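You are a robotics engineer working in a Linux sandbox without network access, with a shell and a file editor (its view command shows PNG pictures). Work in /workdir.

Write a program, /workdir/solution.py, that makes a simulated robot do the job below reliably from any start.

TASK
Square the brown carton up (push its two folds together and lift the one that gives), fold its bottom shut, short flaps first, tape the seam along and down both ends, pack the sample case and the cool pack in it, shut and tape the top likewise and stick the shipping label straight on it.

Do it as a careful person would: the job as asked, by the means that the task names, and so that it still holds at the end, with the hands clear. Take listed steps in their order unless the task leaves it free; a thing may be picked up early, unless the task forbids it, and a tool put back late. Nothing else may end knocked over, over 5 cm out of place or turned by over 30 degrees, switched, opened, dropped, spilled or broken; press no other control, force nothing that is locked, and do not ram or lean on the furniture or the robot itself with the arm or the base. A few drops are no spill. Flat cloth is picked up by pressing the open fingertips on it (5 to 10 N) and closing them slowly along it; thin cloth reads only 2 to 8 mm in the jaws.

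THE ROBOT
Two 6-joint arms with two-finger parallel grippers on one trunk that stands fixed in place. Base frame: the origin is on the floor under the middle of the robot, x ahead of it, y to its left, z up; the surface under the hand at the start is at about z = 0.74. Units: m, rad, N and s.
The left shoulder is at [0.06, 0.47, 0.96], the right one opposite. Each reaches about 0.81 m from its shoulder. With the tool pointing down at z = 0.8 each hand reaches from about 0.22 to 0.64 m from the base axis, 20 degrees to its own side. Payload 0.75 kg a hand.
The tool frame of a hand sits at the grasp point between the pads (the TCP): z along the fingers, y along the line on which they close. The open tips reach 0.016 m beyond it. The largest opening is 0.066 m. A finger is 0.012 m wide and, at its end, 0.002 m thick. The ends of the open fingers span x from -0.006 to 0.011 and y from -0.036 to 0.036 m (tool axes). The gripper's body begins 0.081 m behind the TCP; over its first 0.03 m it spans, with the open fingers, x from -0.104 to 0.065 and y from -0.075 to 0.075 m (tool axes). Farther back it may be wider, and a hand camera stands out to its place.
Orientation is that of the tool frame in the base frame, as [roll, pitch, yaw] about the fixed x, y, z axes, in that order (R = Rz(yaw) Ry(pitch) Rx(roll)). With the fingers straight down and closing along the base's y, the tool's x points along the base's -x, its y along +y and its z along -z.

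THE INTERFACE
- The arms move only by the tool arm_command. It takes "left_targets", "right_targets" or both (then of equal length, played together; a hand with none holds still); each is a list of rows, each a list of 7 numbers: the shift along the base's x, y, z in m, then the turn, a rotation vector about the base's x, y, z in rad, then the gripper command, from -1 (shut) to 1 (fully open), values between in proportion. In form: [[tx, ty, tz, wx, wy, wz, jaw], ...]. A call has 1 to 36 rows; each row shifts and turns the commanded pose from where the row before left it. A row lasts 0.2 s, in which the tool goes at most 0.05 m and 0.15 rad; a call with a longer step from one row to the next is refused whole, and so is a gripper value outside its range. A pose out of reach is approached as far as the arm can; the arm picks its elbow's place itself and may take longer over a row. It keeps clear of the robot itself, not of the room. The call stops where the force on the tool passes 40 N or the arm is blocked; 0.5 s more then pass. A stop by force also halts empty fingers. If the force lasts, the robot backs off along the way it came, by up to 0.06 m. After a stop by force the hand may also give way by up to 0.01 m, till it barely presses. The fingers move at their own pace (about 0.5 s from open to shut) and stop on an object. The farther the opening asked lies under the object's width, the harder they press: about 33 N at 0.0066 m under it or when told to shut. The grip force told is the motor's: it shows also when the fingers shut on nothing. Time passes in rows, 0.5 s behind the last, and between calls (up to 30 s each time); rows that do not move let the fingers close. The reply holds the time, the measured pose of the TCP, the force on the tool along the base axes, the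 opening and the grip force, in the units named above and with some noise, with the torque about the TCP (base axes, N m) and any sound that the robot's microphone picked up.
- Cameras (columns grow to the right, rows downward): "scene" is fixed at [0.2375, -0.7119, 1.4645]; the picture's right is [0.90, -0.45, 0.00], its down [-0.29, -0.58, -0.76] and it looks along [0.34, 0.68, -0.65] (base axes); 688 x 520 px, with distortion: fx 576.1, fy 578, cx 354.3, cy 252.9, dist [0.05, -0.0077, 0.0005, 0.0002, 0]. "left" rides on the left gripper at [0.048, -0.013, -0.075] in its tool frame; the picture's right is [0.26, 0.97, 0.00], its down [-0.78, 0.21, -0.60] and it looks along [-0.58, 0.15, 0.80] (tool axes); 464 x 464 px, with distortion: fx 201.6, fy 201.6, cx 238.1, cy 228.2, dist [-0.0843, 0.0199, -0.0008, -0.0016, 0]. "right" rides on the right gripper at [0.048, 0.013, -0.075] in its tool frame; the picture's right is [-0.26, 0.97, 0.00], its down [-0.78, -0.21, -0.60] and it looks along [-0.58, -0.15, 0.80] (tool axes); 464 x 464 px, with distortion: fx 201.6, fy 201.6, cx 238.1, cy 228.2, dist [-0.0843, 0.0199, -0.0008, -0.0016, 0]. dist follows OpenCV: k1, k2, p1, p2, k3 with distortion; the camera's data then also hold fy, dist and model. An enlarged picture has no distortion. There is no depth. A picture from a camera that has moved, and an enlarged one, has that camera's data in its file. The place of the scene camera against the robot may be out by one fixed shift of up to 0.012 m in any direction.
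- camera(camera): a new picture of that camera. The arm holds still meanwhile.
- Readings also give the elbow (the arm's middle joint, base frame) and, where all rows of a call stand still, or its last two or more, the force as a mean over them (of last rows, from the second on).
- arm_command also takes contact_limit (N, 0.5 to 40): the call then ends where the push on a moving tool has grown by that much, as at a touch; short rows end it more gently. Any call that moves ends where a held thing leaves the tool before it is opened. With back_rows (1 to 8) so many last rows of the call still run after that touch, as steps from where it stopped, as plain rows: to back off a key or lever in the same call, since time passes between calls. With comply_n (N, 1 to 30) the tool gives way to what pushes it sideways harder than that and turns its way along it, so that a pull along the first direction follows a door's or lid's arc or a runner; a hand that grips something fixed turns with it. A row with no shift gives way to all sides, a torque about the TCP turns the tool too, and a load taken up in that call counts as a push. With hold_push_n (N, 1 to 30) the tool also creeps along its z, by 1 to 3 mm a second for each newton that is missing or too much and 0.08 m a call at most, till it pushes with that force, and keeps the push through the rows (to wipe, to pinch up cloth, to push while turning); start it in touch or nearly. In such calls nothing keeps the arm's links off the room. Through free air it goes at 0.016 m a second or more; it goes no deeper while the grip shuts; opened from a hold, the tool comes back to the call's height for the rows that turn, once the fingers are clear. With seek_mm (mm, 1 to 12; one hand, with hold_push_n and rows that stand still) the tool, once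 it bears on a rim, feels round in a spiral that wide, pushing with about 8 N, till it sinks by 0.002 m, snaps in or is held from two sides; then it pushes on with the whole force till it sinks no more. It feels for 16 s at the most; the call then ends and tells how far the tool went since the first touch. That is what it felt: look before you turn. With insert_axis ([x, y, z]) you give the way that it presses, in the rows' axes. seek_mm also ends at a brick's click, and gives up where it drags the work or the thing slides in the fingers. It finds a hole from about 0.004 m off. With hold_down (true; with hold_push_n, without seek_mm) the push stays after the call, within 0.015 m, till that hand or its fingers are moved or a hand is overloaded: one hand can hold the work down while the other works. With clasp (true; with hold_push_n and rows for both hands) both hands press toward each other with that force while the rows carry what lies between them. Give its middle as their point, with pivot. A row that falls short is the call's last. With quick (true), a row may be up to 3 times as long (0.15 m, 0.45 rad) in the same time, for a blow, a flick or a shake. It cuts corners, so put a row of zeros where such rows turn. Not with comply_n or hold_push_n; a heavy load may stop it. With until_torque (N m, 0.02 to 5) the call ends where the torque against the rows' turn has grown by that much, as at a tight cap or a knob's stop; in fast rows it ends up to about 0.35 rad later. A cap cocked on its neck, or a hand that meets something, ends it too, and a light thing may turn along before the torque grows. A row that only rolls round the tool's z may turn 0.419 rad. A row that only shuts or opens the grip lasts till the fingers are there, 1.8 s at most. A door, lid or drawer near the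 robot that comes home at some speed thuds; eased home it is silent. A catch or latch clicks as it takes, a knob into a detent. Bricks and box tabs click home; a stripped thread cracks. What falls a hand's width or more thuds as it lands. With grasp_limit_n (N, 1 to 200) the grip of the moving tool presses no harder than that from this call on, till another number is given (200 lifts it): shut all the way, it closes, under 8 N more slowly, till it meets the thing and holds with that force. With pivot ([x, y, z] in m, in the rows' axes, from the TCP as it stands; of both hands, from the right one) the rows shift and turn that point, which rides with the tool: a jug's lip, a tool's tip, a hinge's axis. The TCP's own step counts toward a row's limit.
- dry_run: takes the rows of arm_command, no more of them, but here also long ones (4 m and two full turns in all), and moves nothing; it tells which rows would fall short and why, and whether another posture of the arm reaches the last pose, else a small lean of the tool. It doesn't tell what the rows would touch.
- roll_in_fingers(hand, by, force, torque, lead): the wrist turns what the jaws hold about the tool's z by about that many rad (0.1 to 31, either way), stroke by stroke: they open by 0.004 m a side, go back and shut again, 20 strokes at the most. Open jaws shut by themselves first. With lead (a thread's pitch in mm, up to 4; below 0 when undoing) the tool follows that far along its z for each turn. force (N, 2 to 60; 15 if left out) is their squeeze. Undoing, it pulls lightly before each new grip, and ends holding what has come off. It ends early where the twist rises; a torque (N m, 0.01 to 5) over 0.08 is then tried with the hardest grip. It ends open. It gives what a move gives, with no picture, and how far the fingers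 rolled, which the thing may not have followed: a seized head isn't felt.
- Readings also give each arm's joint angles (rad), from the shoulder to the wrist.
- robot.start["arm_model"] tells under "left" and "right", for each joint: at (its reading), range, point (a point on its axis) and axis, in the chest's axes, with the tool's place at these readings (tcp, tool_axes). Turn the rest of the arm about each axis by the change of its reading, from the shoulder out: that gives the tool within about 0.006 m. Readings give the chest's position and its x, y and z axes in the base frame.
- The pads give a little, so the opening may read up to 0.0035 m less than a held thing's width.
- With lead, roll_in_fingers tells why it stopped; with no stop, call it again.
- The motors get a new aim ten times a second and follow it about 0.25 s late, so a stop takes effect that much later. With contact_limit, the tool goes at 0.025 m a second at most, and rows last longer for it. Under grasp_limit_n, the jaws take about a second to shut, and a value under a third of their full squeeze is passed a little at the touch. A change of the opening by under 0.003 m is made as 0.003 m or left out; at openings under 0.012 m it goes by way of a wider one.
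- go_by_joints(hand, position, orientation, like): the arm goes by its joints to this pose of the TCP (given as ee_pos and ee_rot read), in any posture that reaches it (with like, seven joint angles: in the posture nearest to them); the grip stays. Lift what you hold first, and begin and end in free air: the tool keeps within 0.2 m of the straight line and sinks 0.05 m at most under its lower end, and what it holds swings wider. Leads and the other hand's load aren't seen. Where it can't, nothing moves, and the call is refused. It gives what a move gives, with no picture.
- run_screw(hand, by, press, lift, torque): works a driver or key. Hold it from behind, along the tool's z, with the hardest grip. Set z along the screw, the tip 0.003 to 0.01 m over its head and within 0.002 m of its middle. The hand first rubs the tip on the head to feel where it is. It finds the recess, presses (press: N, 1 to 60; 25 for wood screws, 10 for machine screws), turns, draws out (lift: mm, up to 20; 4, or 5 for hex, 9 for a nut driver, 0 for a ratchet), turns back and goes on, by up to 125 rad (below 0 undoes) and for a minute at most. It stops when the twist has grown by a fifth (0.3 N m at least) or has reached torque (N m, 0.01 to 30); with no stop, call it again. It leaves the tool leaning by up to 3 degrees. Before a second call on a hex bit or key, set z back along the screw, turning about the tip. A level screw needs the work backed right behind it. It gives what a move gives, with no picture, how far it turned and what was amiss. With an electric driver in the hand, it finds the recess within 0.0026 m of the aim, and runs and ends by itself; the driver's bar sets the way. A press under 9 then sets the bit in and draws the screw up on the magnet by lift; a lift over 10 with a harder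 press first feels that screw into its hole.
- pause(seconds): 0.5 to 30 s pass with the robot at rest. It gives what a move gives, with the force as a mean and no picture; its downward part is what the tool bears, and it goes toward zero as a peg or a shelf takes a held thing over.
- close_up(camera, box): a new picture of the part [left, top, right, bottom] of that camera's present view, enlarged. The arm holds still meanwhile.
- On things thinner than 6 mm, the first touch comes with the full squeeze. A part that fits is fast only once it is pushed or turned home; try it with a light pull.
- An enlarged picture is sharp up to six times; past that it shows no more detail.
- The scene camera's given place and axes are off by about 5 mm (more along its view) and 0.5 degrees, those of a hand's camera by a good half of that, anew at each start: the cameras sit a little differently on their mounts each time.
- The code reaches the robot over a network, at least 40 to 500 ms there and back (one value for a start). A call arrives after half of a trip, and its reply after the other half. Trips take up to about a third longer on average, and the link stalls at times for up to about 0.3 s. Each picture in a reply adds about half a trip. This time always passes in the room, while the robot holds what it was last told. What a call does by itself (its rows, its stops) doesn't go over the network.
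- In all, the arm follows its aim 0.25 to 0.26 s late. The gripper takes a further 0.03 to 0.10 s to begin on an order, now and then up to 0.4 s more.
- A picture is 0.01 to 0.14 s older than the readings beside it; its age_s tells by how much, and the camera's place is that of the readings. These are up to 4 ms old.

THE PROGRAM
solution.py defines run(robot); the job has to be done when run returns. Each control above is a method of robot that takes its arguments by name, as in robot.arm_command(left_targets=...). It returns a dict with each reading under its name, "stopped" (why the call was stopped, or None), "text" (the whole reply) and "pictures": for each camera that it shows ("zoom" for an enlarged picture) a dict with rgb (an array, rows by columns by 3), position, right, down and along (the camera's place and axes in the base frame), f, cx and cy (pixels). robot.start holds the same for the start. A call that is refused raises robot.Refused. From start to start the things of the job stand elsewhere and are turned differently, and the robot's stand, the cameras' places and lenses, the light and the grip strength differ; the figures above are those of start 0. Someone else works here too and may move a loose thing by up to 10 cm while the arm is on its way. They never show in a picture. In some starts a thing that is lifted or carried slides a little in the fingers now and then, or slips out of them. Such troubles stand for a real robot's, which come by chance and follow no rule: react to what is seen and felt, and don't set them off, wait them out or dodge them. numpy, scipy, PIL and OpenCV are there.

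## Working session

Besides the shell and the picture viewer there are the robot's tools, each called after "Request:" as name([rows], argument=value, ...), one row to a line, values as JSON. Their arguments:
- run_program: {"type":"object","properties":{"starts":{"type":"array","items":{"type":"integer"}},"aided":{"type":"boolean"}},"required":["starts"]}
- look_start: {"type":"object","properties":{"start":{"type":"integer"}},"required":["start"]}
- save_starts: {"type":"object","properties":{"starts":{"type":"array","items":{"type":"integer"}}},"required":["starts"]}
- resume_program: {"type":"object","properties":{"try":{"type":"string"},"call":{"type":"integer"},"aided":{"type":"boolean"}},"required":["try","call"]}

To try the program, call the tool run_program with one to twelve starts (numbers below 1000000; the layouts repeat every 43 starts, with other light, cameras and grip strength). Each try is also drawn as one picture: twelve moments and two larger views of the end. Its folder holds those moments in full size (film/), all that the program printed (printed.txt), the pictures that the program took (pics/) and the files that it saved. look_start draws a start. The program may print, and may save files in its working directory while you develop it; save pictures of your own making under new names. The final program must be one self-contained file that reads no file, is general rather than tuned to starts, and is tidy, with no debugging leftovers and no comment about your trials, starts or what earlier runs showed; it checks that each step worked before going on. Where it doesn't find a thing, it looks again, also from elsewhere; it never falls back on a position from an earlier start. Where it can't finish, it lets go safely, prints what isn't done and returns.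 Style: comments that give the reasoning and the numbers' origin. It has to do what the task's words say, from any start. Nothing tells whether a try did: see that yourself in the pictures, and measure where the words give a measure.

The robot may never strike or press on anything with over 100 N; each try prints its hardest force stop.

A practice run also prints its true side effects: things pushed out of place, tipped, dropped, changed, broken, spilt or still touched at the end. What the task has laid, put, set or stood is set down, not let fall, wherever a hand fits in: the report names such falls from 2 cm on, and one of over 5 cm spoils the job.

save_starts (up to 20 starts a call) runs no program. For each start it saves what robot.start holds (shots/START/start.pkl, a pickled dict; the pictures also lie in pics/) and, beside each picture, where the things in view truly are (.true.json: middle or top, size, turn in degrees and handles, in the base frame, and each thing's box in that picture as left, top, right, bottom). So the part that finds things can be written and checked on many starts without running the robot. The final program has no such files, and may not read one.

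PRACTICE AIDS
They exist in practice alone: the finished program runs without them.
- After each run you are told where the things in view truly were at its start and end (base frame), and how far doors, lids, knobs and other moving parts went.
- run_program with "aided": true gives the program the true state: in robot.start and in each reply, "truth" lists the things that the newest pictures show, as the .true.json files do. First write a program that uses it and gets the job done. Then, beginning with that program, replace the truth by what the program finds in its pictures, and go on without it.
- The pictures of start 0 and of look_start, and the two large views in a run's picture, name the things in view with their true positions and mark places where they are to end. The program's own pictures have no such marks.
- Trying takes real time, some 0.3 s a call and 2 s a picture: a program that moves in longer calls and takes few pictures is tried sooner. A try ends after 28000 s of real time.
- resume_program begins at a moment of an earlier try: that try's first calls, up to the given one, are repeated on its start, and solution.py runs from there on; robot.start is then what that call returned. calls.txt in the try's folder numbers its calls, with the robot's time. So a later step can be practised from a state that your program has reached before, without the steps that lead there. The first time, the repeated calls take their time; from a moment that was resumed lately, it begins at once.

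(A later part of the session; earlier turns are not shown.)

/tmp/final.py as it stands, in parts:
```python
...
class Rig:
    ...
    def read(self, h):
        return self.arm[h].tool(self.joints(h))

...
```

View /workdir/runs/108_start3021/film.png

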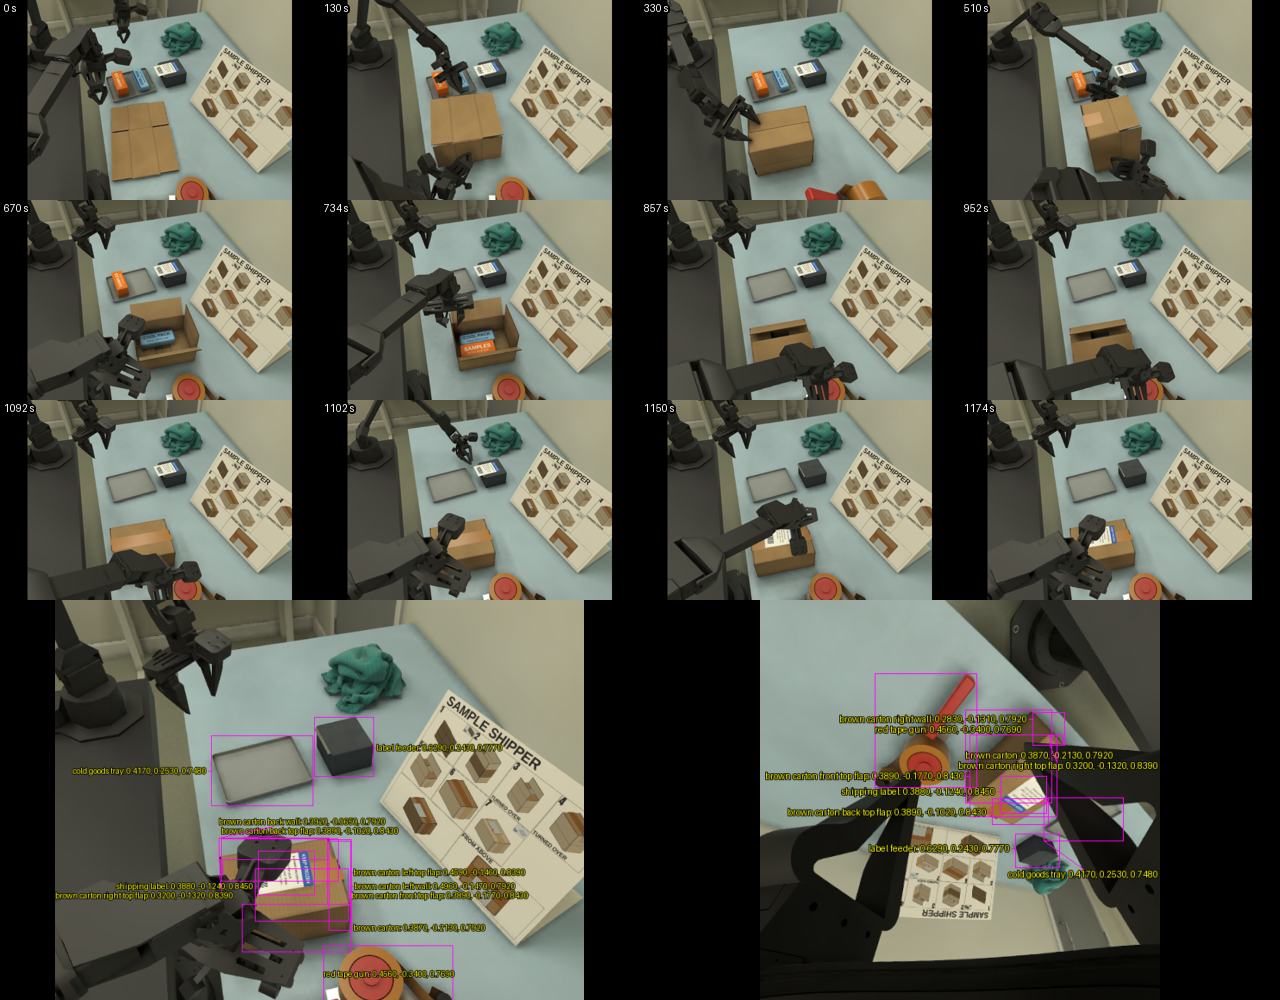

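View /workdir/runs/108_start3023/film.png

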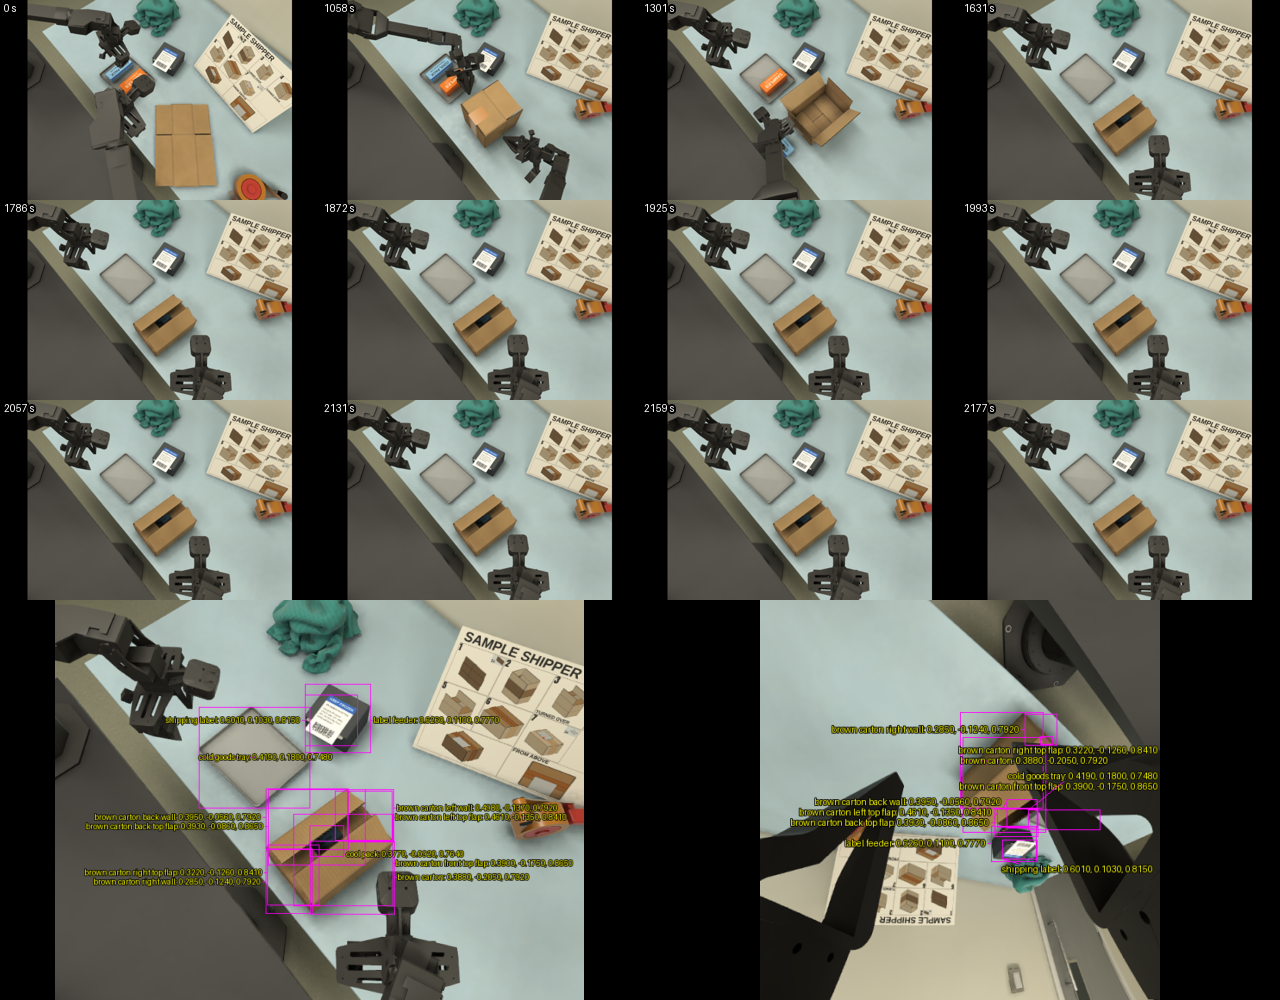

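```bash
cd /workdir; grep -n -i "left the tool\|thud" runs/108_start3023/calls.txt | cut -c1-260 | head; head -3 runs/108_start3023/calls.txt | cut -c1-300; ls runs/108_start3023/pics | wc -l; cat src/70_tape.py
```

```text
1 2.8 s arm_command
2 7.8 s arm_command
3 8.2 s camera
772
# ---------------------------------------------------------------- taping
# The gun stands on its edge in the plane of the seam and is drawn toward the robot: up the far wall, along the top,
# down the near wall. Its slope is the angle by which the handle leans from the upright toward the robot.

# Whenever it slips, its weight swings it the same way out of its plane, so it is taken askew the other way.
GUN_PLANE = lean(0, 0, -1)
GUN_GRASP = Pose(V(-0.040, -0.017, -0.003), GUN_PLANE @ ry(rad(9)), SHUT)
# How far it may slip in the fingers (tool axes): anyhow, and at work, where it keeps to its plane.
GUN_SLIP = (0.005, 0.0005, 0.003, 0.02, 0.1, 0.12)
GUN_CREEP = (0.005, 0.0005, 0.001, 0.01, 0.006, 0.12)
GUN_SPOT = placed(0.45, -0.47, Gun.level, 0)        # straight ahead of the right shoulder
ROLLER = 0.0124
WALL = LENGTH / 2 + BOARD + ROLLER      # where the roller's axis is when it touches a short wall
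TOP = BOARD / 2 + ROLLER                # and when it touches the shut long flaps
# The gun's slope at each short wall. With less, the shoulder cannot lift it at the far one, and the blade scrapes the near one.
SLOPE = {FAR: 0, NEAR: 55}
DROP = 0.044            # how far down the short walls the roller goes; the tape reaches 1 cm farther, as in the leaflet


def standing_up(lying, turn):
    """Poses that stand the gun on its edge while its nose rests on the table; lifted flat, it pivots in the fingers.
    It keeps leaning to its plate, to land on that if it slips. A turn about the nose keeps the wrist off its limit."""
    nose, roller = Gun.roller - 0.029 * Z, drum(*Gun.roller[:2], 0.012, -0.029, 0.026)
    poses = [Pose(lying @ nose - R @ nose, R) for f in np.linspace(0, 1, 7)
             for R in [lying.R @ rz(rad(turn * f)) @ ry(rad(40 * f)) @ rx(rad(72 * f))]]
    return [pose.but(shift=(TABLE - (pose @ roller)[:, 2].min()) * Z) for pose in poses]


def gun_ways(lying, grasp):
    return {turn: [pose @ grasp for pose in poses + [poses[-1].but(shift=0.1 * Z)]]
            for turn in (0, -15, -30, -45, -60) for poses in [standing_up(lying, turn)]}


def towing_grasps():
    """Across either end of the lying gun's handle, leaning sideways and along it as far as the table and the roll allow.
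    Else the shut fingers press on the roll's hub."""
    for roll, tilt, u, side in product((0, 20, -20, 30, -30, 38, -38), (0, 35, -16), (-0.057, -0.125), (-1, 1)):
        R = rx(rad(roll)) @ lean(tilt, 0, side)
        yield Pose(V(u, -0.017, 0) - 0.004 * R[:, 2], R, jaw_for(0.048))
    for tilt, azimuth in product((25, 45), range(0, 360, 30)):
        yield touching(V(0.037, 0.009, 0.029), Z, lean(tilt, azimuth, -1))


class Taping(Packing):
    gun_place = None        # where the gun belongs, while it is away from there
    bias = ZERO             # where the roller is reckoned to be less where it is, in the axes of the rim

    def hold_gun(self, grasp, lifted):
        self.hold('right', self.gun, grasp, 3.0 if lifted else 2.0, 0.03 * X if lifted else grasp.p, Gun.roller)

    def towing_routes(self, goal):
        """Poses 4 cm apart that take the lying gun past the other things: straight, or along the table first."""
        here = self.gun.pose
        outline = V(*[middle + V(a, b, 0) * half for middle, half in Gun.boxes for a, b in product((-1, 0, 1), repeat=2)])
        lanes = {here.p[0], max(here.p[0] - 0.08, goal.p[0])}
        routes = [[here, goal]] + [[here] + [Pose(p, here.R) for p in (V(x, *goal.p[1:]), goal.p)] + [goal] for x in lanes]
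        routes = [[pose for a, b in zip(route, route[1:]) for pose in dense([a, b], int(apart(a, b) / 0.04) + 1)[1:]] for route in routes]
        brushes = [np.maximum(0, 0.015 - self.gaps([(pose @ outline, np.zeros(len(outline))) for pose in route], [self.gun])).sum()
                   for route in routes]
        return [route for route, brush in zip(routes, brushes) if brush < min(brushes) + 0.01]

    def tow_gun(self):
        """Dropped, the gun may roll to where it cannot be stood up. It is slid back, each time as far as one grip allows."""
        gun, goal = self.gun, self.gun_place or GUN_SPOT
        for _ in range(5):
            if apart(gun.pose, goal) < 0.035:
                return
            for (share, enough), route in product(((1, 0.05), (0.7, 0.05), (0.4, 0), (0.15, TIGHT)), self.towing_routes(goal)):
                part = route[:1 + int(share * len(route))]
                way = max(([take.but(shift=-0.045 * take.R[:, 2]), take] + [gun.pose.inv() @ pose @ take for pose in part[::-2][::-1]]
                           for take in towing_grasps()), key=lambda way: min(self.room_at('right', gun, [way]), 0.12))
                margin, q = self.rate('right', [gun.pose @ pose for pose in way], [gun])
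                if margin > enough:
                    break
            else:
                raise Trouble('the tape gun lies out of reach')
            back, take = way[:2]
            self.travel('right', gun.pose @ back, q)
            self.confirm(gun, ('right', 'scene'))
            self.settle(dict(right=gun.pose @ back))
            self.ease('right', gun.pose @ take)
            self.grip('right', SHUT, 20)
            if take.jaw != SHUT and self.width('right') < 0.015:
                raise Trouble("the tape gun's handle is not between the fingers")
            hold = take.but(push=-12 * Z) if take.jaw == SHUT else take.but(shift=0.002 * Z, jaw=SHUT)
            self.bear(dict(right=[pose @ hold for pose in [gun.pose] + part]), 5, jam=0.04)
            gun.put(part[-1])
            self.move(dict(right=gun.pose @ take))
            self.move(dict(right=gun.pose @ back), step=0.015)
            self.find(gun, ('right', 'scene'))
        raise Trouble('the tape gun cannot be got back to its place')

    def take_gun(self):
        gun, take = self.gun, GUN_GRASP.but(jaw=jaw_for(0.05))

        def ways():
            return {turn: [take.but(shift=0.1 * Z), take] + [gun.pose.inv() @ pose for pose in way[::2] + way[-1:]]
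                    for turn, way in gun_ways(gun.pose, GUN_GRASP).items()}

        if self.gun_place:      # it has left the hand
            self.find(gun)
        if self.room_at('right', gun, ways().values(), 1) < TIGHT or self.gun_place and apart(gun.pose, self.gun_place) > 0.1:
            self.tow_gun()
        turn = self.approach(gun, lambda: gun.pose, ('right', 'scene'), bend=1, right=ways())['right']
        self.settle(dict(right=gun.pose @ take.but(shift=0.05 * Z)))
        self.confirm(gun, ('right', 'scene'))
        self.ease('right', gun.pose @ take)
        self.grip('right', SHUT)
        self.check_grip('right', gun)
        self.gun_place, way = self.gun_place or gun.pose, gun_ways(gun.pose, GUN_GRASP)[turn]
        self.hold_gun(GUN_GRASP, False)
        self.move(dict(right=way[:-1]), step=0.02, turn=0.08)
        self.hold_gun(GUN_GRASP, True)
        self.move(dict(right=way[-2].but(shift=0.04 * Z)))
        self.check_gun(GUN_SLIP)

    def check_gun(self, spread):
        if not self.measure_held('right', spread) or abs(rotvec(GUN_PLANE.T @ self.arm['right'].held[1].R)[1]) > rad(16):
            raise Trouble('the tape gun has slipped out of its plane')

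    def return_gun(self):
        gun, arm = self.gun, self.arm['right']
        if self.gun_place and not arm.held:
            self.find(gun)
            self.tow_gun()
        if self.gun_place and arm.held:
            rated = {turn: self.rate('right', way[::-2]) for turn, way in gun_ways(self.gun_place, arm.held[1]).items()}
            turn = max(rated, key=lambda turn: min(rated[turn][0], 0.15))
            self.travel('right', gun_ways(self.gun_place, arm.held[1])[turn][-1], rated[turn][1])
            self.measure_held('right', GUN_SLIP)
            way = gun_ways(self.gun_place, arm.held[1])[turn][-2::-1]
            self.settle(dict(right=way[0].but(shift=0.02 * Z)))
            self.move(dict(right=way[0]), step=0.005)
            self.hold_gun(arm.held[1], False)
            self.move(dict(right=way[1:]), step=0.02, turn=0.08)
            # Relieved of its weight it comes straight in the fingers again, so it is looked at anew and slid home.
            self.measure_held('right', GUN_SLIP)
            self.settle(dict(right=self.gun_place @ arm.held[1]), 0.004, step=0.01, turn=0.06)
            self.release('right', 0.055)
            gun.put(self.gun_place)
            self.move(dict(right=self.goal('right').but(shift=0.1 * Z)))
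            self.find(gun, ('right', 'scene'))
            if apart(gun.pose, self.gun_place) > 0.035:
                raise Trouble('the tape gun is not back in its place')
        self.gun_place = None

    def gun_at(self, x, z, slope, push=(0, 0), twist=0):
        """The tool's pose for the roller's axis at (x, z) from the rim, twisted on about the grip by some degrees.
        A gun that has slipped out of its plane is turned back into it as far as the wrist allows."""
        arm, rim = self.arm['right'], self.carton.rim
        seam = placed(*(rim @ (V(x, 0, z) + self.bias)), np.clip(rim.yaw, rad(-5), 0))
        gun, slip = seam.R @ ry(-rad(slope)) @ np.column_stack([-Z, X, -Y]), rotvec(arm.held[1].R @ GUN_PLANE.T)
        for share in (1, 0.66, 0.33, 0):
            R = gun @ rot(slip * V(share, share, 1)) @ GUN_PLANE
            pose = Pose(seam.p - R @ (arm.held[1].inv() @ Gun.roller), rot(seam.R @ Y * rad(twist)) @ R, SHUT,
                        seam.R @ V(push[0], 0, push[1]))
            if arm.follow([pose], arm.q)[1] > 0.04:
                break
        return pose

    def wall_force(self, wall, idle):
        """How hard the roller presses on a short wall, from the wrist's torque and the roller's lever below the grip."""
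        arm = self.arm['right']
        return OUTWARD[wall][0] * (idle - self.twist('right')) / -(self.gun_at(0, 0, SLOPE[wall]).R @ arm.point)[2]

    def find_wall(self, wall, z):
        """Bring the roller up to a short wall, see how the gun has yielded, and reckon from where the roller is then.
        A weak grip may yield all the way without the touch showing. Tells the idle torque."""
        end, arm, torques = OUTWARD[wall][0], self.arm['right'], []
        self.settle(dict(right=self.gun_at(end * (WALL + 0.015), z, SLOPE[wall])), step=0.008)
        for gap in np.arange(0.012, -0.013, -0.003):
            self.move(dict(right=self.gun_at(end * (WALL + gap), z, SLOPE[wall])))
            torques.append(self.twist('right'))
            if self.wall_force(wall, np.median(torques)) > 0.9:
                break
        self.check_gun(GUN_CREEP)
        self.bias = V((self.carton.rim.inv() @ self.read('right') @ arm.point)[0] - end * WALL, *self.bias[1:])
        return np.median(torques)

    def roll_on_wall(self, wall, heights):
        """Press the roller on a short wall and roll through the heights. The tape takes from 4 N on, and the handle
        gives in the fingers by up to 25 degrees, so the hand twists on until the roller presses with 5 N. The soft arm
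        is kept in its place meanwhile, and with it the roller. Tells the least force, and the last twist and shift."""
        end, idle, twist, shift, forces, paying_out = OUTWARD[wall][0], self.find_wall(wall, heights[0]), 0, ZERO, [], False
        for z in heights:
            for push in [5] * 2 if forces else [2, 4] + [5] * 10:
                pose = self.gun_at(end * WALL, z, SLOPE[wall], (-end * push, 0), end * twist)
                self.move(dict(right=pose.but(shift=shift)), step=0.005, turn=0.06)
                shift = np.clip(shift + 0.7 * (pose.p - self.read('right').p), -0.012, 0.012)
                force, paying_out = self.wall_force(wall, idle), paying_out or self.heard('rip')
                if force > 4.9 or twist >= 28:
                    break
                if force < 1.5 and twist > 7:
                    raise Trouble('the roller has come off the wall')
                twist += 1.5 if push < 5 or forces else 3
            forces.append(force)
        if not paying_out:
            raise Trouble('no tape is heard coming off the roll')
        return min(forces), end * twist, shift

    def roll_on_top(self, stops, level):
        """A millimetre makes 2 N here, so the level is taken from where the hand comes to rest. The push bends
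        the arm 4 mm to the right."""
        for last, x in zip(stops[:1] + stops, stops):
            pose = self.gun_at(x, level, 3, (0, -10)).but(shift=0.004 * Y)
            self.move(dict(right=pose), step=0.008)
            level += self.read('right').p[2] - pose.p[2]
            if abs(level - TOP) > 0.012 or last - x > 0.025 and not self.heard('rip'):
                raise Trouble('the roller lays no tape on the seam')
        return level

    def run_tape(self):
        carton, at = self.carton, self.gun_at
        tilt = 48 if carton.stance == 'legs' else 42

        def over_seam(azimuth, z, force=0):
            return tip_at(V(-0.078, 0, z + 0.006 * np.sin(rad(tilt))), lean(tilt, azimuth), OPEN, -force * Z)

        def straddle(z, force=0):
            return carton.rim @ over_seam(azimuth, z, force)

        def beside(z, force=0, y=0.05):
            return carton.rim @ tip_at(V(0.02, y, z + 0.0045), lean(48, -75, -1), SHUT, -force * Z)

        def go(step, **ways):
            self.move(ways, step=step, turn=0.06)

        # With a finger on each, the left hand holds the long flaps shut and the carton in its place. It points
        # along the seam as nearly as the arm's length allows.
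        ways = {a: [over_seam(a, 0.1).but(shift=0.03 * Y), over_seam(a, 0.055), over_seam(a, 0)] for a in (-28, -32, -36, -40)}
        azimuth = max(ways, key=lambda a: min(self.rate('left', [carton.rim @ pose for pose in ways[a]], [carton])[0], 0.03))
        self.approach(carton, lambda: carton.rim, ('scene', 'left'), left={azimuth: ways[azimuth]})
        self.settle(dict(left=straddle(0.055)))
        go(0.005, left=[straddle(z, force) for z, force in ((0.025, 3), (0.012, 6), (0.003, 8), (0.002, 14))])
        if self.read('left').p[2] > self.goal('left').p[2] + 0.008:
            raise Trouble('the long flaps do not shut')
        carton.expect(upper=(90, 1))
        self.confirm(carton, ('scene', 'left'))
        go(0.005, left=self.goal('left').but(push=carton.rim.R @ V(3, 0, -14)))

        # The hanging gun sags by 4 mm less than the arm's model says, and it swings some 5 mm to the left on the far wall.
        self.bias = V(0, -0.005, -0.004)
        way = [at(0.145, -0.04, 0).but(shift=-0.1 * Y), at(0.14, -0.05, 0), at(WALL, -0.05, 0, twist=20), at(WALL, 0, 0, twist=20),
               at(0.1, TOP, 0), at(-0.1, TOP, 3), at(-0.13, TOP, 55), at(-0.125, -0.06, 55, twist=-20), at(-WALL, -0.06, 28)]
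        self.travel('right', way[0], self.rate('right', way, [carton])[1])
        self.settle(dict(right=at(0.142, -DROP, 0)), step=0.015)
        self.check_gun(GUN_SLIP)
        far, _, _ = self.roll_on_wall(FAR, np.linspace(-DROP, -0.006, 4))

        # The roller cannot climb round an edge under load, so it is lifted round.
        go(0.005, right=[at(WALL, -0.003, 0), at(WALL, TOP + 0.008, 0)], left=self.goal('left').but(push=-14 * Z))
        self.check_gun(GUN_SLIP)
        self.bias = self.bias * V(1, 0, 1)
        self.settle(dict(right=at(0.093, TOP + 0.008, 0)))
        level = self.roll_on_top((0.093, 0.093, 0.09, 0.06, 0.03, 0, -0.035), TOP)

        # The tape holds the flaps now; the left hand makes way and holds the carton from the side.
        self.move(dict(left=[straddle(0.002), straddle(0.04), straddle(0.08).but(shift=0.14 * Y, jaw=SHUT)]))
        way = [beside(0.08, y=0.13), beside(0.02), beside(0)]
        self.travel('left', way[0], self.rate('left', way, [carton])[1])
        self.settle(dict(left=way[1]))
        go(0.005, left=[beside(0.002), beside(0.002, 16)])
        level = self.roll_on_top((-0.07, -0.097), level)
        go(0.005, right=[at(-0.097, level, 3), at(-0.102, level + 0.006, 3)])
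        self.bias = self.bias + (level - TOP) * Z
        go(0.03, right=[at(-0.115, TOP + 0.008, 35), at(-0.133, TOP, 55)])
        self.check_gun(GUN_CREEP)
        near, twist, shift = self.roll_on_wall(NEAR, np.linspace(-0.012, -DROP, 4))

        # Raising the handle brings the blade against the wall.
        for slope in (42, 36, 30, 25, 20):
            go(0.03, right=at(-WALL, -DROP, slope, (3, 0), twist + 2).but(shift=shift))
            if self.heard('snap'):
                break
        go(0.015, right=at(-0.15, -0.05, 30))
        if min(far, near) < 4.2:
            raise Trouble('the tape has not been pressed on the end walls')

    def tape_seam(self):
        if self.arm['right'].held:      # a run that went wrong may have wrenched it in the fingers
            self.return_gun()
        self.bring(self.on_table(BENCH), 0.018, 6)
        self.take_gun()
        self.run_tape()
        self.let_go()
        # Without tape the long flaps spring back to 50 degrees.
        self.carton.expect(upper=(90, (0.5, 0.5, 10, 10)))
        self.find(self.carton, ('scene', 'left'))
        if self.carton.upper[LEFT:].min() < 70:
            raise Trouble('the tape does not hold the flaps')
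        self.carton.expect(upper=(90, 0.5))
```

```bash
cd /workdir; sed -n 1,321p src/40_cell.py
```

```text
# ---------------------------------------------------------------- finding things and getting to them

CAMERAS = ('scene',) + HANDS
CAMERA = V(0.048, 0, -0.075)
# Outermost points of the gripper's body in tool axes: finger rail, the block opposite the camera, camera, wrist.
BODY = V(*[(x, s * y, z) for s in (-1, 1) for x, y, z in (
    (0.02, 0.075, -0.081), (-0.02, 0.075, -0.081), (0, 0.075, -0.111), (-0.104, 0.025, -0.081), (-0.06, 0.025, -0.081),
    (-0.104, 0.025, -0.13), (0.065, 0.025, -0.065), (0.065, 0.025, -0.11), (0.03, 0.035, -0.15), (-0.03, 0.035, -0.15))])
FOREARM_RADIUS = 0.04
# Boxes (pose, half size) that are always there: the table, the trunk and the arms' feet on it. The robot's own parts
# include the 2 cm that it keeps off them, as dry_run shows.
TRUNK_FRONT = 0.202
ROOM = [(placed(0.72, 0, 0.24, 0), V(0.5, 1, 0.5)), (placed(0, 0, 0.41, 0), V(TRUNK_FRONT, 0.7, 0.415))] + [
    (placed(0.06, y, 0.83, 0), V(*half)) for y in (-0.47, 0.47) for half in ((0.135, 0.1, 0.025), (0.108, 0.085, 0.09))]
# Ways of looking at something, unlike each other: tilt, azimuth from the arm's own direction, roll (degrees).
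GAZES = [(35, -45, 180), (20, 0, 90), (40, 45, 180), (30, 0, -90), (45, 0, 180), (40, -40, 120), (40, 40, -120),
         (10, 0, 180), (55, 0, 180), (50, -30, 0), (50, 30, 0)]
SWEEP = [V(x, y, TABLE) for y in (-0.1, 0.2, -0.45) for x in (0.55, 0.35)]
# Margins are in rad of a joint or in tenths of a metre. A roomy one is as good as any; the boxes and the joints'
# ends are set with a little to spare, so a tight one still does.
ROOMY, TIGHT = 0.25, -0.04


def gaze(target, distance, R):
    """The tool pose whose camera looks along R's z at the target, in the part of the picture beyond the fingers."""
    tool = R @ ry(rad(16))
    return Pose(target - distance * R[:, 2] - tool @ CAMERA, tool, OPEN)


HOME = {h: gaze(V(0.38, y, TABLE), 0.4, lean(25, azimuth, -1)) for h, y, azimuth in (('left', 0.09, -50), ('right', -0.27, 50))}


def leaflet(foot):
    """The room that the leaflet may take up, leaning back from a line along the table."""
    return Pose(V(foot, -0.25, TABLE), ry(rad(26))) @ placed(0.1, 0, 0.15, 0), V(0.1, 0.35, 0.15)


def other(h):
    return HANDS[1 - HANDS.index(h)]


def apart(a, b):
    """How far the rim of a thing as large as the carton has moved between two poses."""
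    return norm(a.p - b.p) + 0.1 * norm(rotvec(a.R @ b.R.T))


class Cell(Rig):
    """The robot with its cameras, and what it knows of the things on the table."""

    def __init__(self, robot):
        super().__init__(robot)
        self.optics = Optics(self.arm, {h: self.raw(h).inv() @ given_pose(robot.start['pictures'][h]) for h in HANDS})
        self.carton, self.gun, self.label = Carton('carton'), Gun('tape gun'), FedLabel('shipping label')
        self.pack = Item('cool pack', 'blue', (0.14, 0.052, 0.034), 0.006)
        self.case = Item('sample case', 'orange', (0.13, 0.052, 0.054), 0.0025)
        self.things = [self.carton, self.pack, self.case, self.gun, self.label]
        self.fixtures, self.edge, self.gazes = ROOM, 0.2, 0

    # ---- keeping clear

    def cloud(self, h, q, jaw, tips=True):
        """Points on the arm and on what it holds, with the room that each needs around it."""
        arm = self.arm[h]
        half, (_, joints, _) = (jaw + 1) * 0.0165, arm.chain(q)
        points = [BODY, [(x, s * (half + y), z) for s in (-1, 1) for x, y, z in (
            (-0.015, 0.028, -0.06), (0.035, 0.028, -0.06), (-0.012, 0.018, -0.03), (0.02, 0.018, -0.03), (0.004, 0, TIP))[:4 + tips]]]
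        if arm.held and tips:
            thing, grasp = arm.held
            points += [grasp.inv() @ block(V(*middle), V(*size)) for middle, size in thing.boxes]
        points = arm.tool(q) @ np.vstack(points)
        forearm = joints[3] + np.linspace(0, 0.8, 5)[:, None] * (joints[2] - joints[3])
        return np.vstack([points, forearm]), np.r_[np.zeros(len(points)), np.full(5, FOREARM_RADIUS)]

    def gaps(self, clouds, skip=()):
        """For each cloud, its distance from the room and from the things that are not skipped."""
        skip = list(skip) + [arm.held[0] for arm in self.arm.values() if arm.held]
        # The leaflet stands behind the line of the label feeder, and behind the gun should that have rolled so far.
        boxes = self.fixtures + [leaflet(max(0.61, self.label.x[0], self.gun.x[0] + 0.08))]
        boxes += [box for thing in self.things if thing.seen and thing not in skip for box in thing.bounds()]
        points, radii = map(np.array, zip(*clouds))
        beyond = np.array([np.abs((points - pose.p) @ pose.R) - half for pose, half in boxes])
        return (np.linalg.norm(np.maximum(beyond, 0), axis=-1) + np.minimum(beyond.max(-1), 0) - radii).min(axis=(0, 2))

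    def gap_to_partner(self, h, clouds):
        """For each cloud, its distance from the other arm, less the 2 cm that the robot keeps between them."""
        partner = self.arm[other(h)]
        points, radii = self.cloud(partner.name, partner.q, partner.goal.jaw)
        return V(*[(cdist(p, points) - r[:, None] - radii).min() - 0.02 for p, r in clouds])

    def rate(self, h, way, skip=(), bend=None):
        """The least margin along a way, and the joint angles to begin it in. Only the fingertips, what they hold
        and the skipped things may touch anything. bend, 1 or -1, is the way the wrist has to be bent; it is not
        flipped while the hand holds something."""
        arm, way = self.arm[h], dense(way)
        first, bend = arm.solve(way[0]), np.sign(arm.q[4]) if arm.held else bend
        qs, margin = max((arm.follow(way, q) for q in (first, flipped(first)) if bend in (None, np.sign(q[4]))),
                         key=lambda t: min(t[1], ROOMY) - 0.02 * (t[0][0, 4] * arm.q[4] < 0))
        jaws = [arm.goal.jaw if pose.jaw is None else pose.jaw for pose in way]
        gap = self.gaps([self.cloud(h, q, jaw, tips=False) for q, jaw in zip(qs, jaws)], skip).min()
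        return min(margin, 10 * gap, ROOMY), qs[0]

    def room_at(self, h, thing, ways, bend=None):
        """The margin on the best of some ways, given in the axes of a thing."""
        return max(self.rate(h, [thing.pose @ pose for pose in way], [thing], bend)[0] for way in ways)

    def travel(self, h, pose, q=None):
        """Go to a pose in free air by the first of some routes that keeps clear of everything."""
        arm = self.arm[h]
        q = self.rate(h, [pose])[1] if q is None else q
        jaw = arm.goal.jaw if pose.jaw is None else pose.jaw
        home, best = arm.solve(HOME[h]), (-np.inf, None)

        def rising(q, steps):
            return [q] + [np.clip(arm.solve(arm.tool(q).but(shift=0.05 * k * Z), q), Q_LOW + 0.1, Q_HIGH - 0.1) for k in range(1, steps + 1)]

        # At home with the wrist flipped, the forearm and the hand are rolled nearly to their ends.
        rolled = V(*home[:3], np.copysign(2.8, arm.q[3] + q[3]), -home[4], np.copysign(2.8, arm.q[5] + q[5]))
        # By way of home a long thing would swing round and pivot in the fingers.
        vias = [[]] + [[via] for via in (home, rolled) if not arm.held or arm.held[0] is not self.gun and via[4] * q[4] > 0]
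        for via, (up, down) in product(vias, sorted(product((0, 1, 2, 4), (0, 1, 3)), key=sum)):
            stops = rising(arm.q, up) + via + rising(q, down)[::-1]
            qs = [arm.q] + [a + (b - a) * k / n for a, b in zip(stops, stops[1:])
                            for n in [int(np.abs(b - a).max() / 0.08) + 1] for k in range(1, n + 1)]
            clouds = [self.cloud(h, w, jaw) for w in qs]
            gaps = np.minimum(self.gaps(clouds), self.gap_to_partner(h, clouds))
            # Close to its ends a route need be no clearer than they are.
            along = np.r_[0, np.cumsum([np.abs(b[0] - a[0]).max() for a, b in zip(clouds, clouds[1:])])]
            # Where the wrist flips, the robot picks its own way.
            needed = np.where(np.abs(np.array(qs)[:, 4]) < 0.25, 0.05, 0.025)
            needed = np.minimum(needed, np.minimum(gaps[0] + 0.1 * along, gaps[-1] + 0.1 * (along[-1] - along))) - 0.004
            best = max(best, ((gaps - needed).min(), qs), key=lambda t: t[0])
            if best[0] >= 0:
                break
        if best[0] < -0.025:
            raise Trouble('there is no free way for the %s hand' % h)
        self.swing(h, best[1][1:], jaw)
        self.trim(h)

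    def rest(self, *hands):
        for h in hands:
            if apart(self.goal(h), HOME[h]) > 0.03 and not self.arm[h].held:
                self.travel(h, HOME[h])

    def let_go(self):
        """Stop pushing and draw back; the right hand first, as the left one may be holding the carton for it."""
        for h in HANDS[::-1]:
            arm = self.arm[h]
            if arm.held and self.width(h) < arm.held[0].thickness - 0.006:
                self.release(h, 0.066)
            if apart(self.goal(h), HOME[h]) > 0.03:
                here = self.read(h).but(jaw=SHUT if arm.held else jaw_for(min(0.066, self.width(h) + 0.02)))
                with suppress(Trouble):
                    self.move({h: [here, here.but(shift=0.13 * Z if arm.held else -0.05 * here.R[:, 2])]}, step=0.012)
                self.trim(h)
        self.rest(*HANDS[::-1])

    # ---- holding

    def hold(self, h, thing, grasp, weight=2.0, middle=ZERO, point=ZERO):
        """From now on the hand's moves allow for the thing's weight and bulk, and it pushes with that point of it."""
        arm = self.arm[h]
        arm.held, arm.load, arm.point = (thing, grasp), (weight, grasp.inv() @ middle), grasp.inv() @ point

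    def release(self, h, width):
        arm = self.arm[h]
        arm.held, arm.load, arm.point = None, (0.0, ZERO), TIP * Z
        self.grip(h, jaw_for(width))

    def check_grip(self, h, thing):
        if abs(self.width(h) - thing.thickness) > 0.006:
            self.release(h, 0.066)
            raise Trouble('the %s is not in the %s hand' % (thing.name, h))

    def measure_held(self, h, spread):
        """See how the thing in a hand has slid and turned. spread: how far it may have, in the tool's axes."""
        arm, view = self.arm[h], self.view(h)
        thing, grasp = arm.held
        self.check_grip(h, thing)
        view.blank(fingers(view.carrier, self.width(h)))
        # The gun's roll is left out: it is too like the card behind it.
        for pitch in (0, 2, -2, 4, -4):
            fit = Fit(lambda d: thing.shape_at(view.carrier @ nudged(d) @ grasp.inv())[:2], V(0, 0, 0, 0, pitch * spread[4], 0),
                      spread, [view], (40, 30, 20, 12, 8, 5, 3, 3), in_hand=True)
            if fit.share >= 0.5:
                arm.held, arm.point = (thing, grasp @ nudged(fit.x).inv()), nudged(fit.x) @ arm.point
                return True
        return False

    # ---- looking

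    def view(self, name):
        return View(self.optics, name, self.call('camera', camera=name)['pictures'][name])

    def view_from_elsewhere(self, h, target, distance=0.3):
        """A picture of the target from the next place that the hand can get to, or None."""
        bearing = deg(np.arctan2(*(target - self.arm[h].shoulder)[1::-1]))
        for _ in GAZES:
            tilt, azimuth, roll = GAZES[self.gazes % len(GAZES)]
            pose = gaze(target, distance, lean(tilt, bearing + azimuth) @ rz(rad(roll)))
            margin, q = self.rate(h, [pose])
            self.gazes += 1
            cloud = self.cloud(h, q, OPEN)
            if margin > 0.15 and cloud[0][:, 2].min() > TABLE + 0.11 and self.gaps([cloud]) > 0.03 and self.gap_to_partner(h, [cloud]) > 0.06:
                self.travel(h, pose, q)
                return self.view(h)
        return None

    def measure(self, thing, views, reaches=(20, 12, 8, 5, 3, 3), least=0):
        """Fit a thing to the pictures, where it is expected or else wherever it shows. Tells the share of its
        outline that was met, or 0 if it was not found."""
        def guesses():
            yield from [thing.x] * thing.seen
            yield from search(thing.shape, thing.x, views, thing.x[2] + thing.turns)

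        for guess in guesses():
            fit = Fit(thing.shape, guess, thing.loose, views, reaches)
            if fit.share >= max(least, thing.least_share) and fit.met >= 30 and fit.spread[2] < rad(2.5):
                thing.x, thing.seen = fit.x, True
                self.optics.learn(fit)
                return fit.share
        return 0

    def look(self, thing, cameras=CAMERAS):
        return self.measure(thing, [self.view(name) for name in cameras])

    def find(self, thing, cameras=CAMERAS):
        """Look from where the cameras are, then from around the thing's last place, then all over the table.
        Tells if the first look was enough."""
        if self.look(thing, cameras):
            return True
        if any(self.goal(h).push.any() for h in HANDS):      # that hand must not wander off to look
            raise Trouble('the %s does not look as it should' % thing.name)
        for target in [thing.pose.p] * 2 * thing.seen + SWEEP:
            views = []
            for h in HANDS:
                if not self.arm[h].held:
                    views.append(self.view_from_elsewhere(h, target))
                    self.rest(h)
            views = [view for view in views if view] + [self.view('scene')]
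            if self.measure(thing, views) or any(self.measure(thing, [view], least=0.85) for view in views[:-1]):
                return False
        raise Trouble('the %s is not to be found' % thing.name)

    def confirm(self, thing, cameras=CAMERAS):
        """A last look just before touching a thing, as someone may have moved it while the hand was on its way."""
        before = thing.pose
        if self.look(thing, cameras) and apart(before, thing.pose) > 0.015:
            raise Trouble('the %s has been moved' % thing.name)

    def survey(self):
        """Find everything. The flat carton, seen by each hand in several postures, shows the cameras' faults."""
        for _ in range(3):
            self.rest(*HANDS)
            views = [self.view(name) for name in CAMERAS]
            rough = (30, 30, 20, 12, 8, 5, 3, 3)
            if not any(self.measure(self.carton, [view], rough) for view in views):
                self.find(self.carton)
            for h in HANDS:
                own = list(filter(None, [self.view_from_elsewhere(h, self.carton.pose.p) for _ in range(3)]))
                self.rest(h)
                views += own
                # The fingers in the picture show where the camera sits on the hand.
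                eye = self.optics.eye[h]
                eye.mount = eye.told
                shifts = [Fit(lambda x: fingers(view.carrier.but(shift=view.carrier.R @ x), self.width(h)), ZERO, [0.003] * 3,
                              [view], (12, 8, 5, 3, 3), in_hand=True).x for view in views if view.eye is eye]
                eye.mount = eye.told.but(shift=-np.median(shifts, 0))
            self.optics.forget()
            if self.measure(self.carton, views, rough):
                break
        else:
            raise Trouble('the pictures of the carton do not agree')
        for thing in self.things[1:]:
            if not self.measure(thing, views):
                self.find(thing)
        self.edge = table_edge(views)
        self.furnish()

    def furnish(self):
        """The tray lies under the two items."""
        tray = placed(*(self.pack.x[:2] + self.case.x[:2]) / 2, TABLE, self.case.x[2]), V(0.09, 0.11, 0.016)
        self.fixtures = ROOM + [tray]

    def on_table(self, spot, inside=0.095):
        """A spot, moved away from the robot if that is needed to have it so far inside the table's edge."""
        return spot.but(shift=max(0, self.edge + inside - spot.p[0]) * X)

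    def approach(self, thing, origin, cameras=CAMERAS, bend=None, **options):
        """Each hand has options, {choice: way}, the ways given in the axes origin(). It goes to the beginning of
        the best one and looks again, until the thing is found where it was expected. Tells the choices."""
        self.rest(*[h for h in HANDS if h not in options and not self.goal(h).push.any()])
        for _ in range(4):
            before, chosen = origin(), {}
            for h, ways in options.items():
                rated = {choice: self.rate(h, [before @ pose for pose in way], [thing], bend) for choice, way in ways.items()}
                # Among those with room enough, the earlier and the nearer ones are preferred.
                costs = [0.004 * k + 0.003 * np.abs(q - self.arm[h].q).max() - min(margin, 0.18) for k, (margin, q) in enumerate(rated.values())]
                chosen[h] = list(rated)[int(np.argmin(costs))]
                margin, q = rated[chosen[h]]
                if margin < TIGHT:
                    raise Trouble('the %s hand has no room to get at the %s' % (h, thing.name))
                if other(h) in options and other(h) not in chosen and self.gap_to_partner(h, [self.cloud(h, q, OPEN)]) < 0.02:
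                    self.rest(other(h))
                self.travel(h, before @ ways[chosen[h]][0], q)
            if self.find(thing, cameras) and apart(before, origin()) < 0.02:
                return chosen
        raise Trouble('the %s does not stay where it is seen' % thing.name)

    def fetch(self, h, thing, options):
        """Approach a thing that is to be carried off. Each choice has a way at the thing, in its axes, and a way
        where it is to go; the wrist has to be bent alike for both."""
        room = {(bend, choice): min(self.rate(h, [thing.pose @ pose for pose in here], [thing], bend)[0],
                                    self.rate(h, there, [thing, self.carton], bend)[0], 0.12)
                for bend in np.sign(self.arm[h].q[4]) * V(1, -1) for choice, (here, there) in options.items()}
        bend, best = max(room, key=room.get)
        if room[bend, best] < TIGHT:
            raise Trouble('the %s hand has no room to bring the %s' % (h, thing.name))
        return self.approach(thing, lambda: thing.pose, (h, 'scene'), bend, **{h: {
            choice: here for choice, (here, _) in options.items() if room[bend, choice] > room[bend, best] - 0.02}})[h]
```

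```bash
cd /workdir; cat src/35_things.py; python3 - <<'EOF'
import re
L=open('/workdir/runs/108_start3023/calls.txt').read().splitlines()
print(len(L))
print([l for l in L if 420<float(l.split()[1])<640 and 'arm_command' not in l][:80])
EOF
ls runs/108_start3023/pics | head -8
```

```text
# ---------------------------------------------------------------- the things
# Sizes in m, measured in pictures of them.

BOARD = 0.0036
LENGTH, WIDTH, HEIGHT = 0.21, 0.145, 0.101      # the carton's inside
FLAP, SLIT = 0.073, 0.0035
NEAR, FAR, LEFT, RIGHT = range(4)               # its walls and flaps, with x along the seam and z out of the upper end
OUTWARD = (-X, X, Y, -Y)
REACH = (V(LENGTH, LENGTH, WIDTH, WIDTH) + BOARD) / 2       # from its middle to the middle of each wall
SQUARE = np.pi / 2
CUBE = V(*[(x, y, z) for x in (-1, 1) for y in (-1, 1) for z in (-1, 1)])


def block(middle, half, axes=np.eye(3)):
    return middle + (CUBE * half) @ axes


def drum(u, v, radius, low, high):
    a = np.arange(24) * np.pi / 12
    return np.vstack([np.column_stack([u + radius * np.cos(a), v + radius * np.sin(a), np.full(24, w)]) for w in (low, high)])


def fingers(tool, width):
    """The last 25 mm of both fingers."""
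    sections = ((TIP, (-0.0012, 0.0088), 0.002), (TIP - 0.025, (-0.006, 0.0147), 0.0094))
    return [('black', tool @ V(*[(x, s * (width / 2 + y), z) for z, xs, thick in sections for x in xs for y in (0, thick)]))
            for s in (1, -1)]


class Thing:
    """A rigid thing that lies on the table. x holds its place and yaw, and for some things more."""
    level = TABLE           # the height of its frame
    turns = rad(np.arange(-180, 180, 20))       # the turns from its last yaw that a search tries
    loose = V(0.02, 0.02, 0.15)         # how far x may have changed since it was last seen
    solids, boxes = [], []              # in its own axes: what it looks like, and what the hands must keep out of
    least_share = 0.6       # of its outline that has to be met
    thickness = 0           # between the fingers

    def __init__(self, name):
        self.name, self.x, self.seen = name, np.zeros(len(self.loose)), False

    def frame(self, x):
        return placed(x[0], x[1], self.level, x[2])

    @property
    def pose(self):
        return self.frame(self.x)

    def put(self, pose):
        self.x = np.r_[pose.p[:2], pose.yaw, self.x[3:]]

    def shape(self, x):
        return self.shape_at(self.frame(x))

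    def shape_at(self, pose):
        return [(colour, pose @ corners) for colour, corners in self.solids]

    def bounds(self):
        return [(self.pose @ Pose(V(*middle), np.eye(3)), V(*half)) for middle, half in self.boxes]


class Item(Thing):
    """A box with rounded edges; x also holds the height of what it lies on."""
    turns = rad(np.arange(-80, 90, 20))
    loose = V(0.02, 0.02, 0.15, 0.002)

    def __init__(self, name, colour, size, radius):
        super().__init__(name)
        self.half, self.thickness = V(*size) / 2, size[1]
        self.x[3] = TABLE + 0.004
        bulges = ((1, 0, 0), (0, 1, 0), (0, 0, 1), (1, 1, 0), (1, 0, 1), (0, 1, 1))
        self.solids = [(colour, np.vstack([CUBE * (self.half - 0.0006 - radius + radius * unit(d)) for d in bulges]))]
        self.boxes = [(ZERO, self.half)]

    def frame(self, x):
        return placed(x[0], x[1], x[3] + self.half[2], x[2])


class Gun(Thing):
    """Axes: x from the handle to the roller, y to the blade's side, z along the roller."""
    level = TABLE + 0.029
    roller = V(0.1415, -0.0505, 0)
    least_share, thickness = 0.74, 0.022
    solids = [('red', np.vstack([block(V(-0.0885, -0.017, 0), (0.0635, *half)) for half in ((0.009, 0.0135), (0.011, 0.0115))])),
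              ('red', drum(0.037, 0.009, 0.0355, 0.0235, 0.0245)), ('roll', drum(0.037, 0.009, 0.053, -0.024, 0.0245))]
    boxes = [((-0.089, -0.017, -0.006), (0.065, 0.012, 0.023)), ((0.027, 0.009, 0), (0.063, 0.054, 0.029)),
             ((0.115, -0.04, 0), (0.04, 0.024, 0.029))]


class Label(Thing):
    """x runs from the bar code to the blue heading. In a hand that end droops."""
    solids = [('blue', block(V(0.0485, 0, 0), (0.0095, 0.0385, 1e-4))), ('white', block(V(-0.009, 0, 0), (0.048, 0.0385, 1e-4)))]
    boxes = [((0, 0, -0.015), (0.057, 0.038, 0.02))]
    least_share = 0.5


class FedLabel(Label):
    """Still on its feeder, which the bar code's end overhangs."""
    level = TABLE + 0.0746
    boxes = [((0.026, 0, -0.0375), (0.06, 0.06, 0.0375)), (ZERO, (0.057, 0.038, 0.001))]


class Carton(Thing):
    """x also holds the angle between a long and a short wall, and how far the upper and the lower flaps are folded in.
    It lies as a 'tube' on a long wall, stands on the 'legs' of its open flaps, lies on an 'end' or stands 'upright';
    that is the same as turned 'over', but for which end counts as the upper one."""
    turns = rad(np.arange(-75, 76, 15))
    loose = np.r_[0.02, 0.02, 0.15, rad(0.3), np.full(8, rad(0.2))]
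    least_share = 0.7

    def __init__(self, name):
        super().__init__(name)
        self.stance, self.x[2:4] = 'tube', (-SQUARE, rad(2))
        self.former = []        # while it is being turned: the state that it may fall back into

    @property
    def state(self):
        return self.stance, self.x, self.loose

    @state.setter
    def state(self, state):
        self.stance, self.x, self.loose = state

    def variants(self):
        """The states that a step which went wrong may have left."""
        states = self.former + [self.state]
        if self.stance == 'tube':
            changes = [dict(corner=(corner, 20)) for corner in (2, 40, 85)]
        elif self.stance == 'end' or self.former:
            changes = []
        else:
            short = np.maximum(self.upper[:LEFT], 75)
            changes = [dict(upper=(upper, 20)) for upper in (self.upper, (*short, *self.upper[LEFT:]), (*short, 45, 45))]
        for change in changes:
            self.expect(**change)
            states.append(self.state)
        return states

    def expect(self, stance=None, corner=None, upper=None, lower=None):
        """Angles are given in degrees, as what is expected and by how much that may be off."""
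        self.stance, self.x, self.loose = stance or self.stance, self.x.copy(), self.loose.copy()
        for part, angles in ((slice(3, 4), corner), (slice(4, 8), upper), (slice(8, 12), lower)):
            if angles is not None:
                self.x[part], self.loose[part] = rad(angles[0]), rad(angles[1])

    def frame(self, x, stance=None):
        spot, stance = placed(x[0], x[1], TABLE, x[2]), stance or self.stance
        if stance == 'tube':       # here x and y are the middle of the lower wall, and the bottom end faces the robot
            return spot @ Pose(V(WIDTH / 2 * np.cos(x[3]), 0, BOARD + WIDTH / 2 * np.sin(x[3])), rx(SQUARE))
        if stance == 'end':
            return spot @ Pose((LENGTH / 2 + BOARD) * Z, ry(-SQUARE))
        if stance == 'over':
            return spot @ Pose((HEIGHT + BOARD) / 2 * Z, ry(np.pi))
        return spot.but(shift=(HEIGHT / 2 + (FLAP if stance == 'legs' else BOARD / 2)) * Z)

    @property
    def spot(self):
        return placed(self.x[0], self.x[1], TABLE, self.x[2])

    @property
    def rim(self):
        """The middle between the hinges of the upper long flaps."""
        return self.pose.but(shift=HEIGHT / 2 * Z)

    @property
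    def upper(self):
        return deg(self.x[4:8])

    def panels(self, x):
        across = V(np.cos(x[3]), np.sin(x[3]), 0)
        walls = [(s * LENGTH / 2 * X, across, WIDTH, s * np.cross(across, Z), HEIGHT / 2 - BOARD) for s in (-1, 1)]
        walls += [(s * WIDTH / 2 * across, X, LENGTH, s * Y, HEIGHT / 2) for s in (1, -1)]
        for (middle, along, length, out, half), *angles in zip(walls, x[4:8], x[8:12]):
            middle = middle + out * BOARD / 2
            yield middle, V(length / 2, BOARD / 2, half), V(along, out, Z)
            for end, a in zip((Z, -Z), angles):
                way, face = end * np.cos(a) - out * np.sin(a), out * np.cos(a) + end * np.sin(a)
                yield middle + end * half + way * FLAP / 2, V(length / 2 - SLIT, BOARD / 2, FLAP / 2), V(along, face, way)

    def shape(self, x):
        K = self.frame(x)
        return [('card', K @ block(*panel)) for panel in self.panels(x)]

    def bounds(self):
        corners = np.vstack([block(*panel) for panel in self.panels(self.x)])
        low, high = corners.min(0), corners.max(0)
        return [(self.pose @ Pose((low + high) / 2, np.eye(3)), (high - low) / 2)]


1034
['228 435.1 s camera', '230 442.1 s camera', '231 442.8 s camera', '235 449.7 s camera', '236 450.5 s camera', '242 462.3 s camera', '251 472.6 s camera', '263 489.5 s camera', '284 531.3 s camera', '296 546.0 s camera', '313 575.4 s camera', '314 576.1 s camera', '319 589.1 s camera', '320 589.8 s camera', '321 590.5 s camera', '323 594.1 s camera', '326 605.2 s camera', '328 614.3 s camera', '329 615.0 s camera', '330 615.7 s camera', '332 622.6 s camera', '334 629.2 s camera', '336 632.6 s camera', '338 635.6 s camera', '340 639.4 s camera']
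000_left.json
000_left.png
000_right.json
000_right.png
000_scene.json
000_scene.png
004_scene.json
004_scene.png
```

```bash
cd /workdir; sed -n 296,316p runs/108_start3023/calls.txt | tr '\n' ';'; cd runs/108_start3023/pics; ls | grep png | awk -F_ '$1>=280 && $1<=380' | tr '\n' ' '; cd /workdir; cat sheet.py | head -30
```

```text
296 546.0 s camera;297 547.7 s arm_command;298 548.9 s arm_command;299 550.1 s arm_command;300 551.3 s arm_command;301 552.6 s arm_command;302 553.8 s arm_command;303 555.4 s arm_command;304 556.6 s arm_command;305 558.0 s arm_command;306 559.3 s arm_command;307 561.2 s arm_command;308 562.6 s arm_command;309 564.7 s arm_command;310 568.1 s arm_command;311 571.3 s arm_command;312 574.9 s arm_command;313 575.4 s camera;314 576.1 s camera;315 580.9 s arm_command;316 582.1 s arm_command;284_right.png 297_right.png 320_right.png 332_right.png 350_scene.png 351_left.png 356_scene.png 357_left.png 358_right.png 360_left.png 363_right.png 365_scene.png 366_left.png 367_right.png 369_right.png 371_scene.png 373_right.png 375_scene.png 377_left.png 379_scene.png import sys,glob
from PIL import Image, ImageDraw
def sheet(files,out,cols=3,w=None):
    ims=[Image.open(f).convert('RGB') for f in files]
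    w=w or max(i.width for i in ims)
    ims=[i.resize((w,int(i.height*w/i.width))) if i.width>w else i for i in ims]
    h=max(i.height for i in ims)
    rows=(len(ims)+cols-1)//cols
    W=Image.new('RGB',(w*cols,h*rows))
    for k,(i,f) in enumerate(zip(ims,files)):
        W.paste(i,((k%cols)*w,(k//cols)*h))
        ImageDraw.Draw(W).text(((k%cols)*w+3,(k//cols)*h+3),f.split('/')[-1],fill=(255,255,0))
    W.save(out)
if __name__=='__main__':
    sheet(sys.argv[3:],'/workdir/pics/s.png',int(sys.argv[1]),int(sys.argv[2]) or None)
```

```bash
cd /workdir; P=runs/108_start3023/pics; python3 sheet.py 4 380 $P/332_right.png $P/350_scene.png $P/351_left.png $P/356_scene.png $P/357_left.png $P/358_right.png $P/360_left.png $P/363_right.png $P/367_right.png $P/369_right.png $P/373_right.png $P/377_left.png; ls $P | grep png | awk -F_ '$1>380 && $1<=440' | tr '\n' ' '
```

```text
381_left.png 384_right.png 386_scene.png 388_left.png 390_scene.png 392_left.png 394_scene.png 396_right.png 398_scene.png 400_right.png 402_scene.png 403_scene.png 404_left.png 405_right.png 407_left.png 410_right.png 412_scene.png 413_left.png 414_right.png 416_right.png 418_scene.png 420_right.png 422_scene.png 424_left.png 426_scene.png 428_left.png 431_right.png 433_scene.png 435_left.png 437_scene.png 439_left.png 
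```

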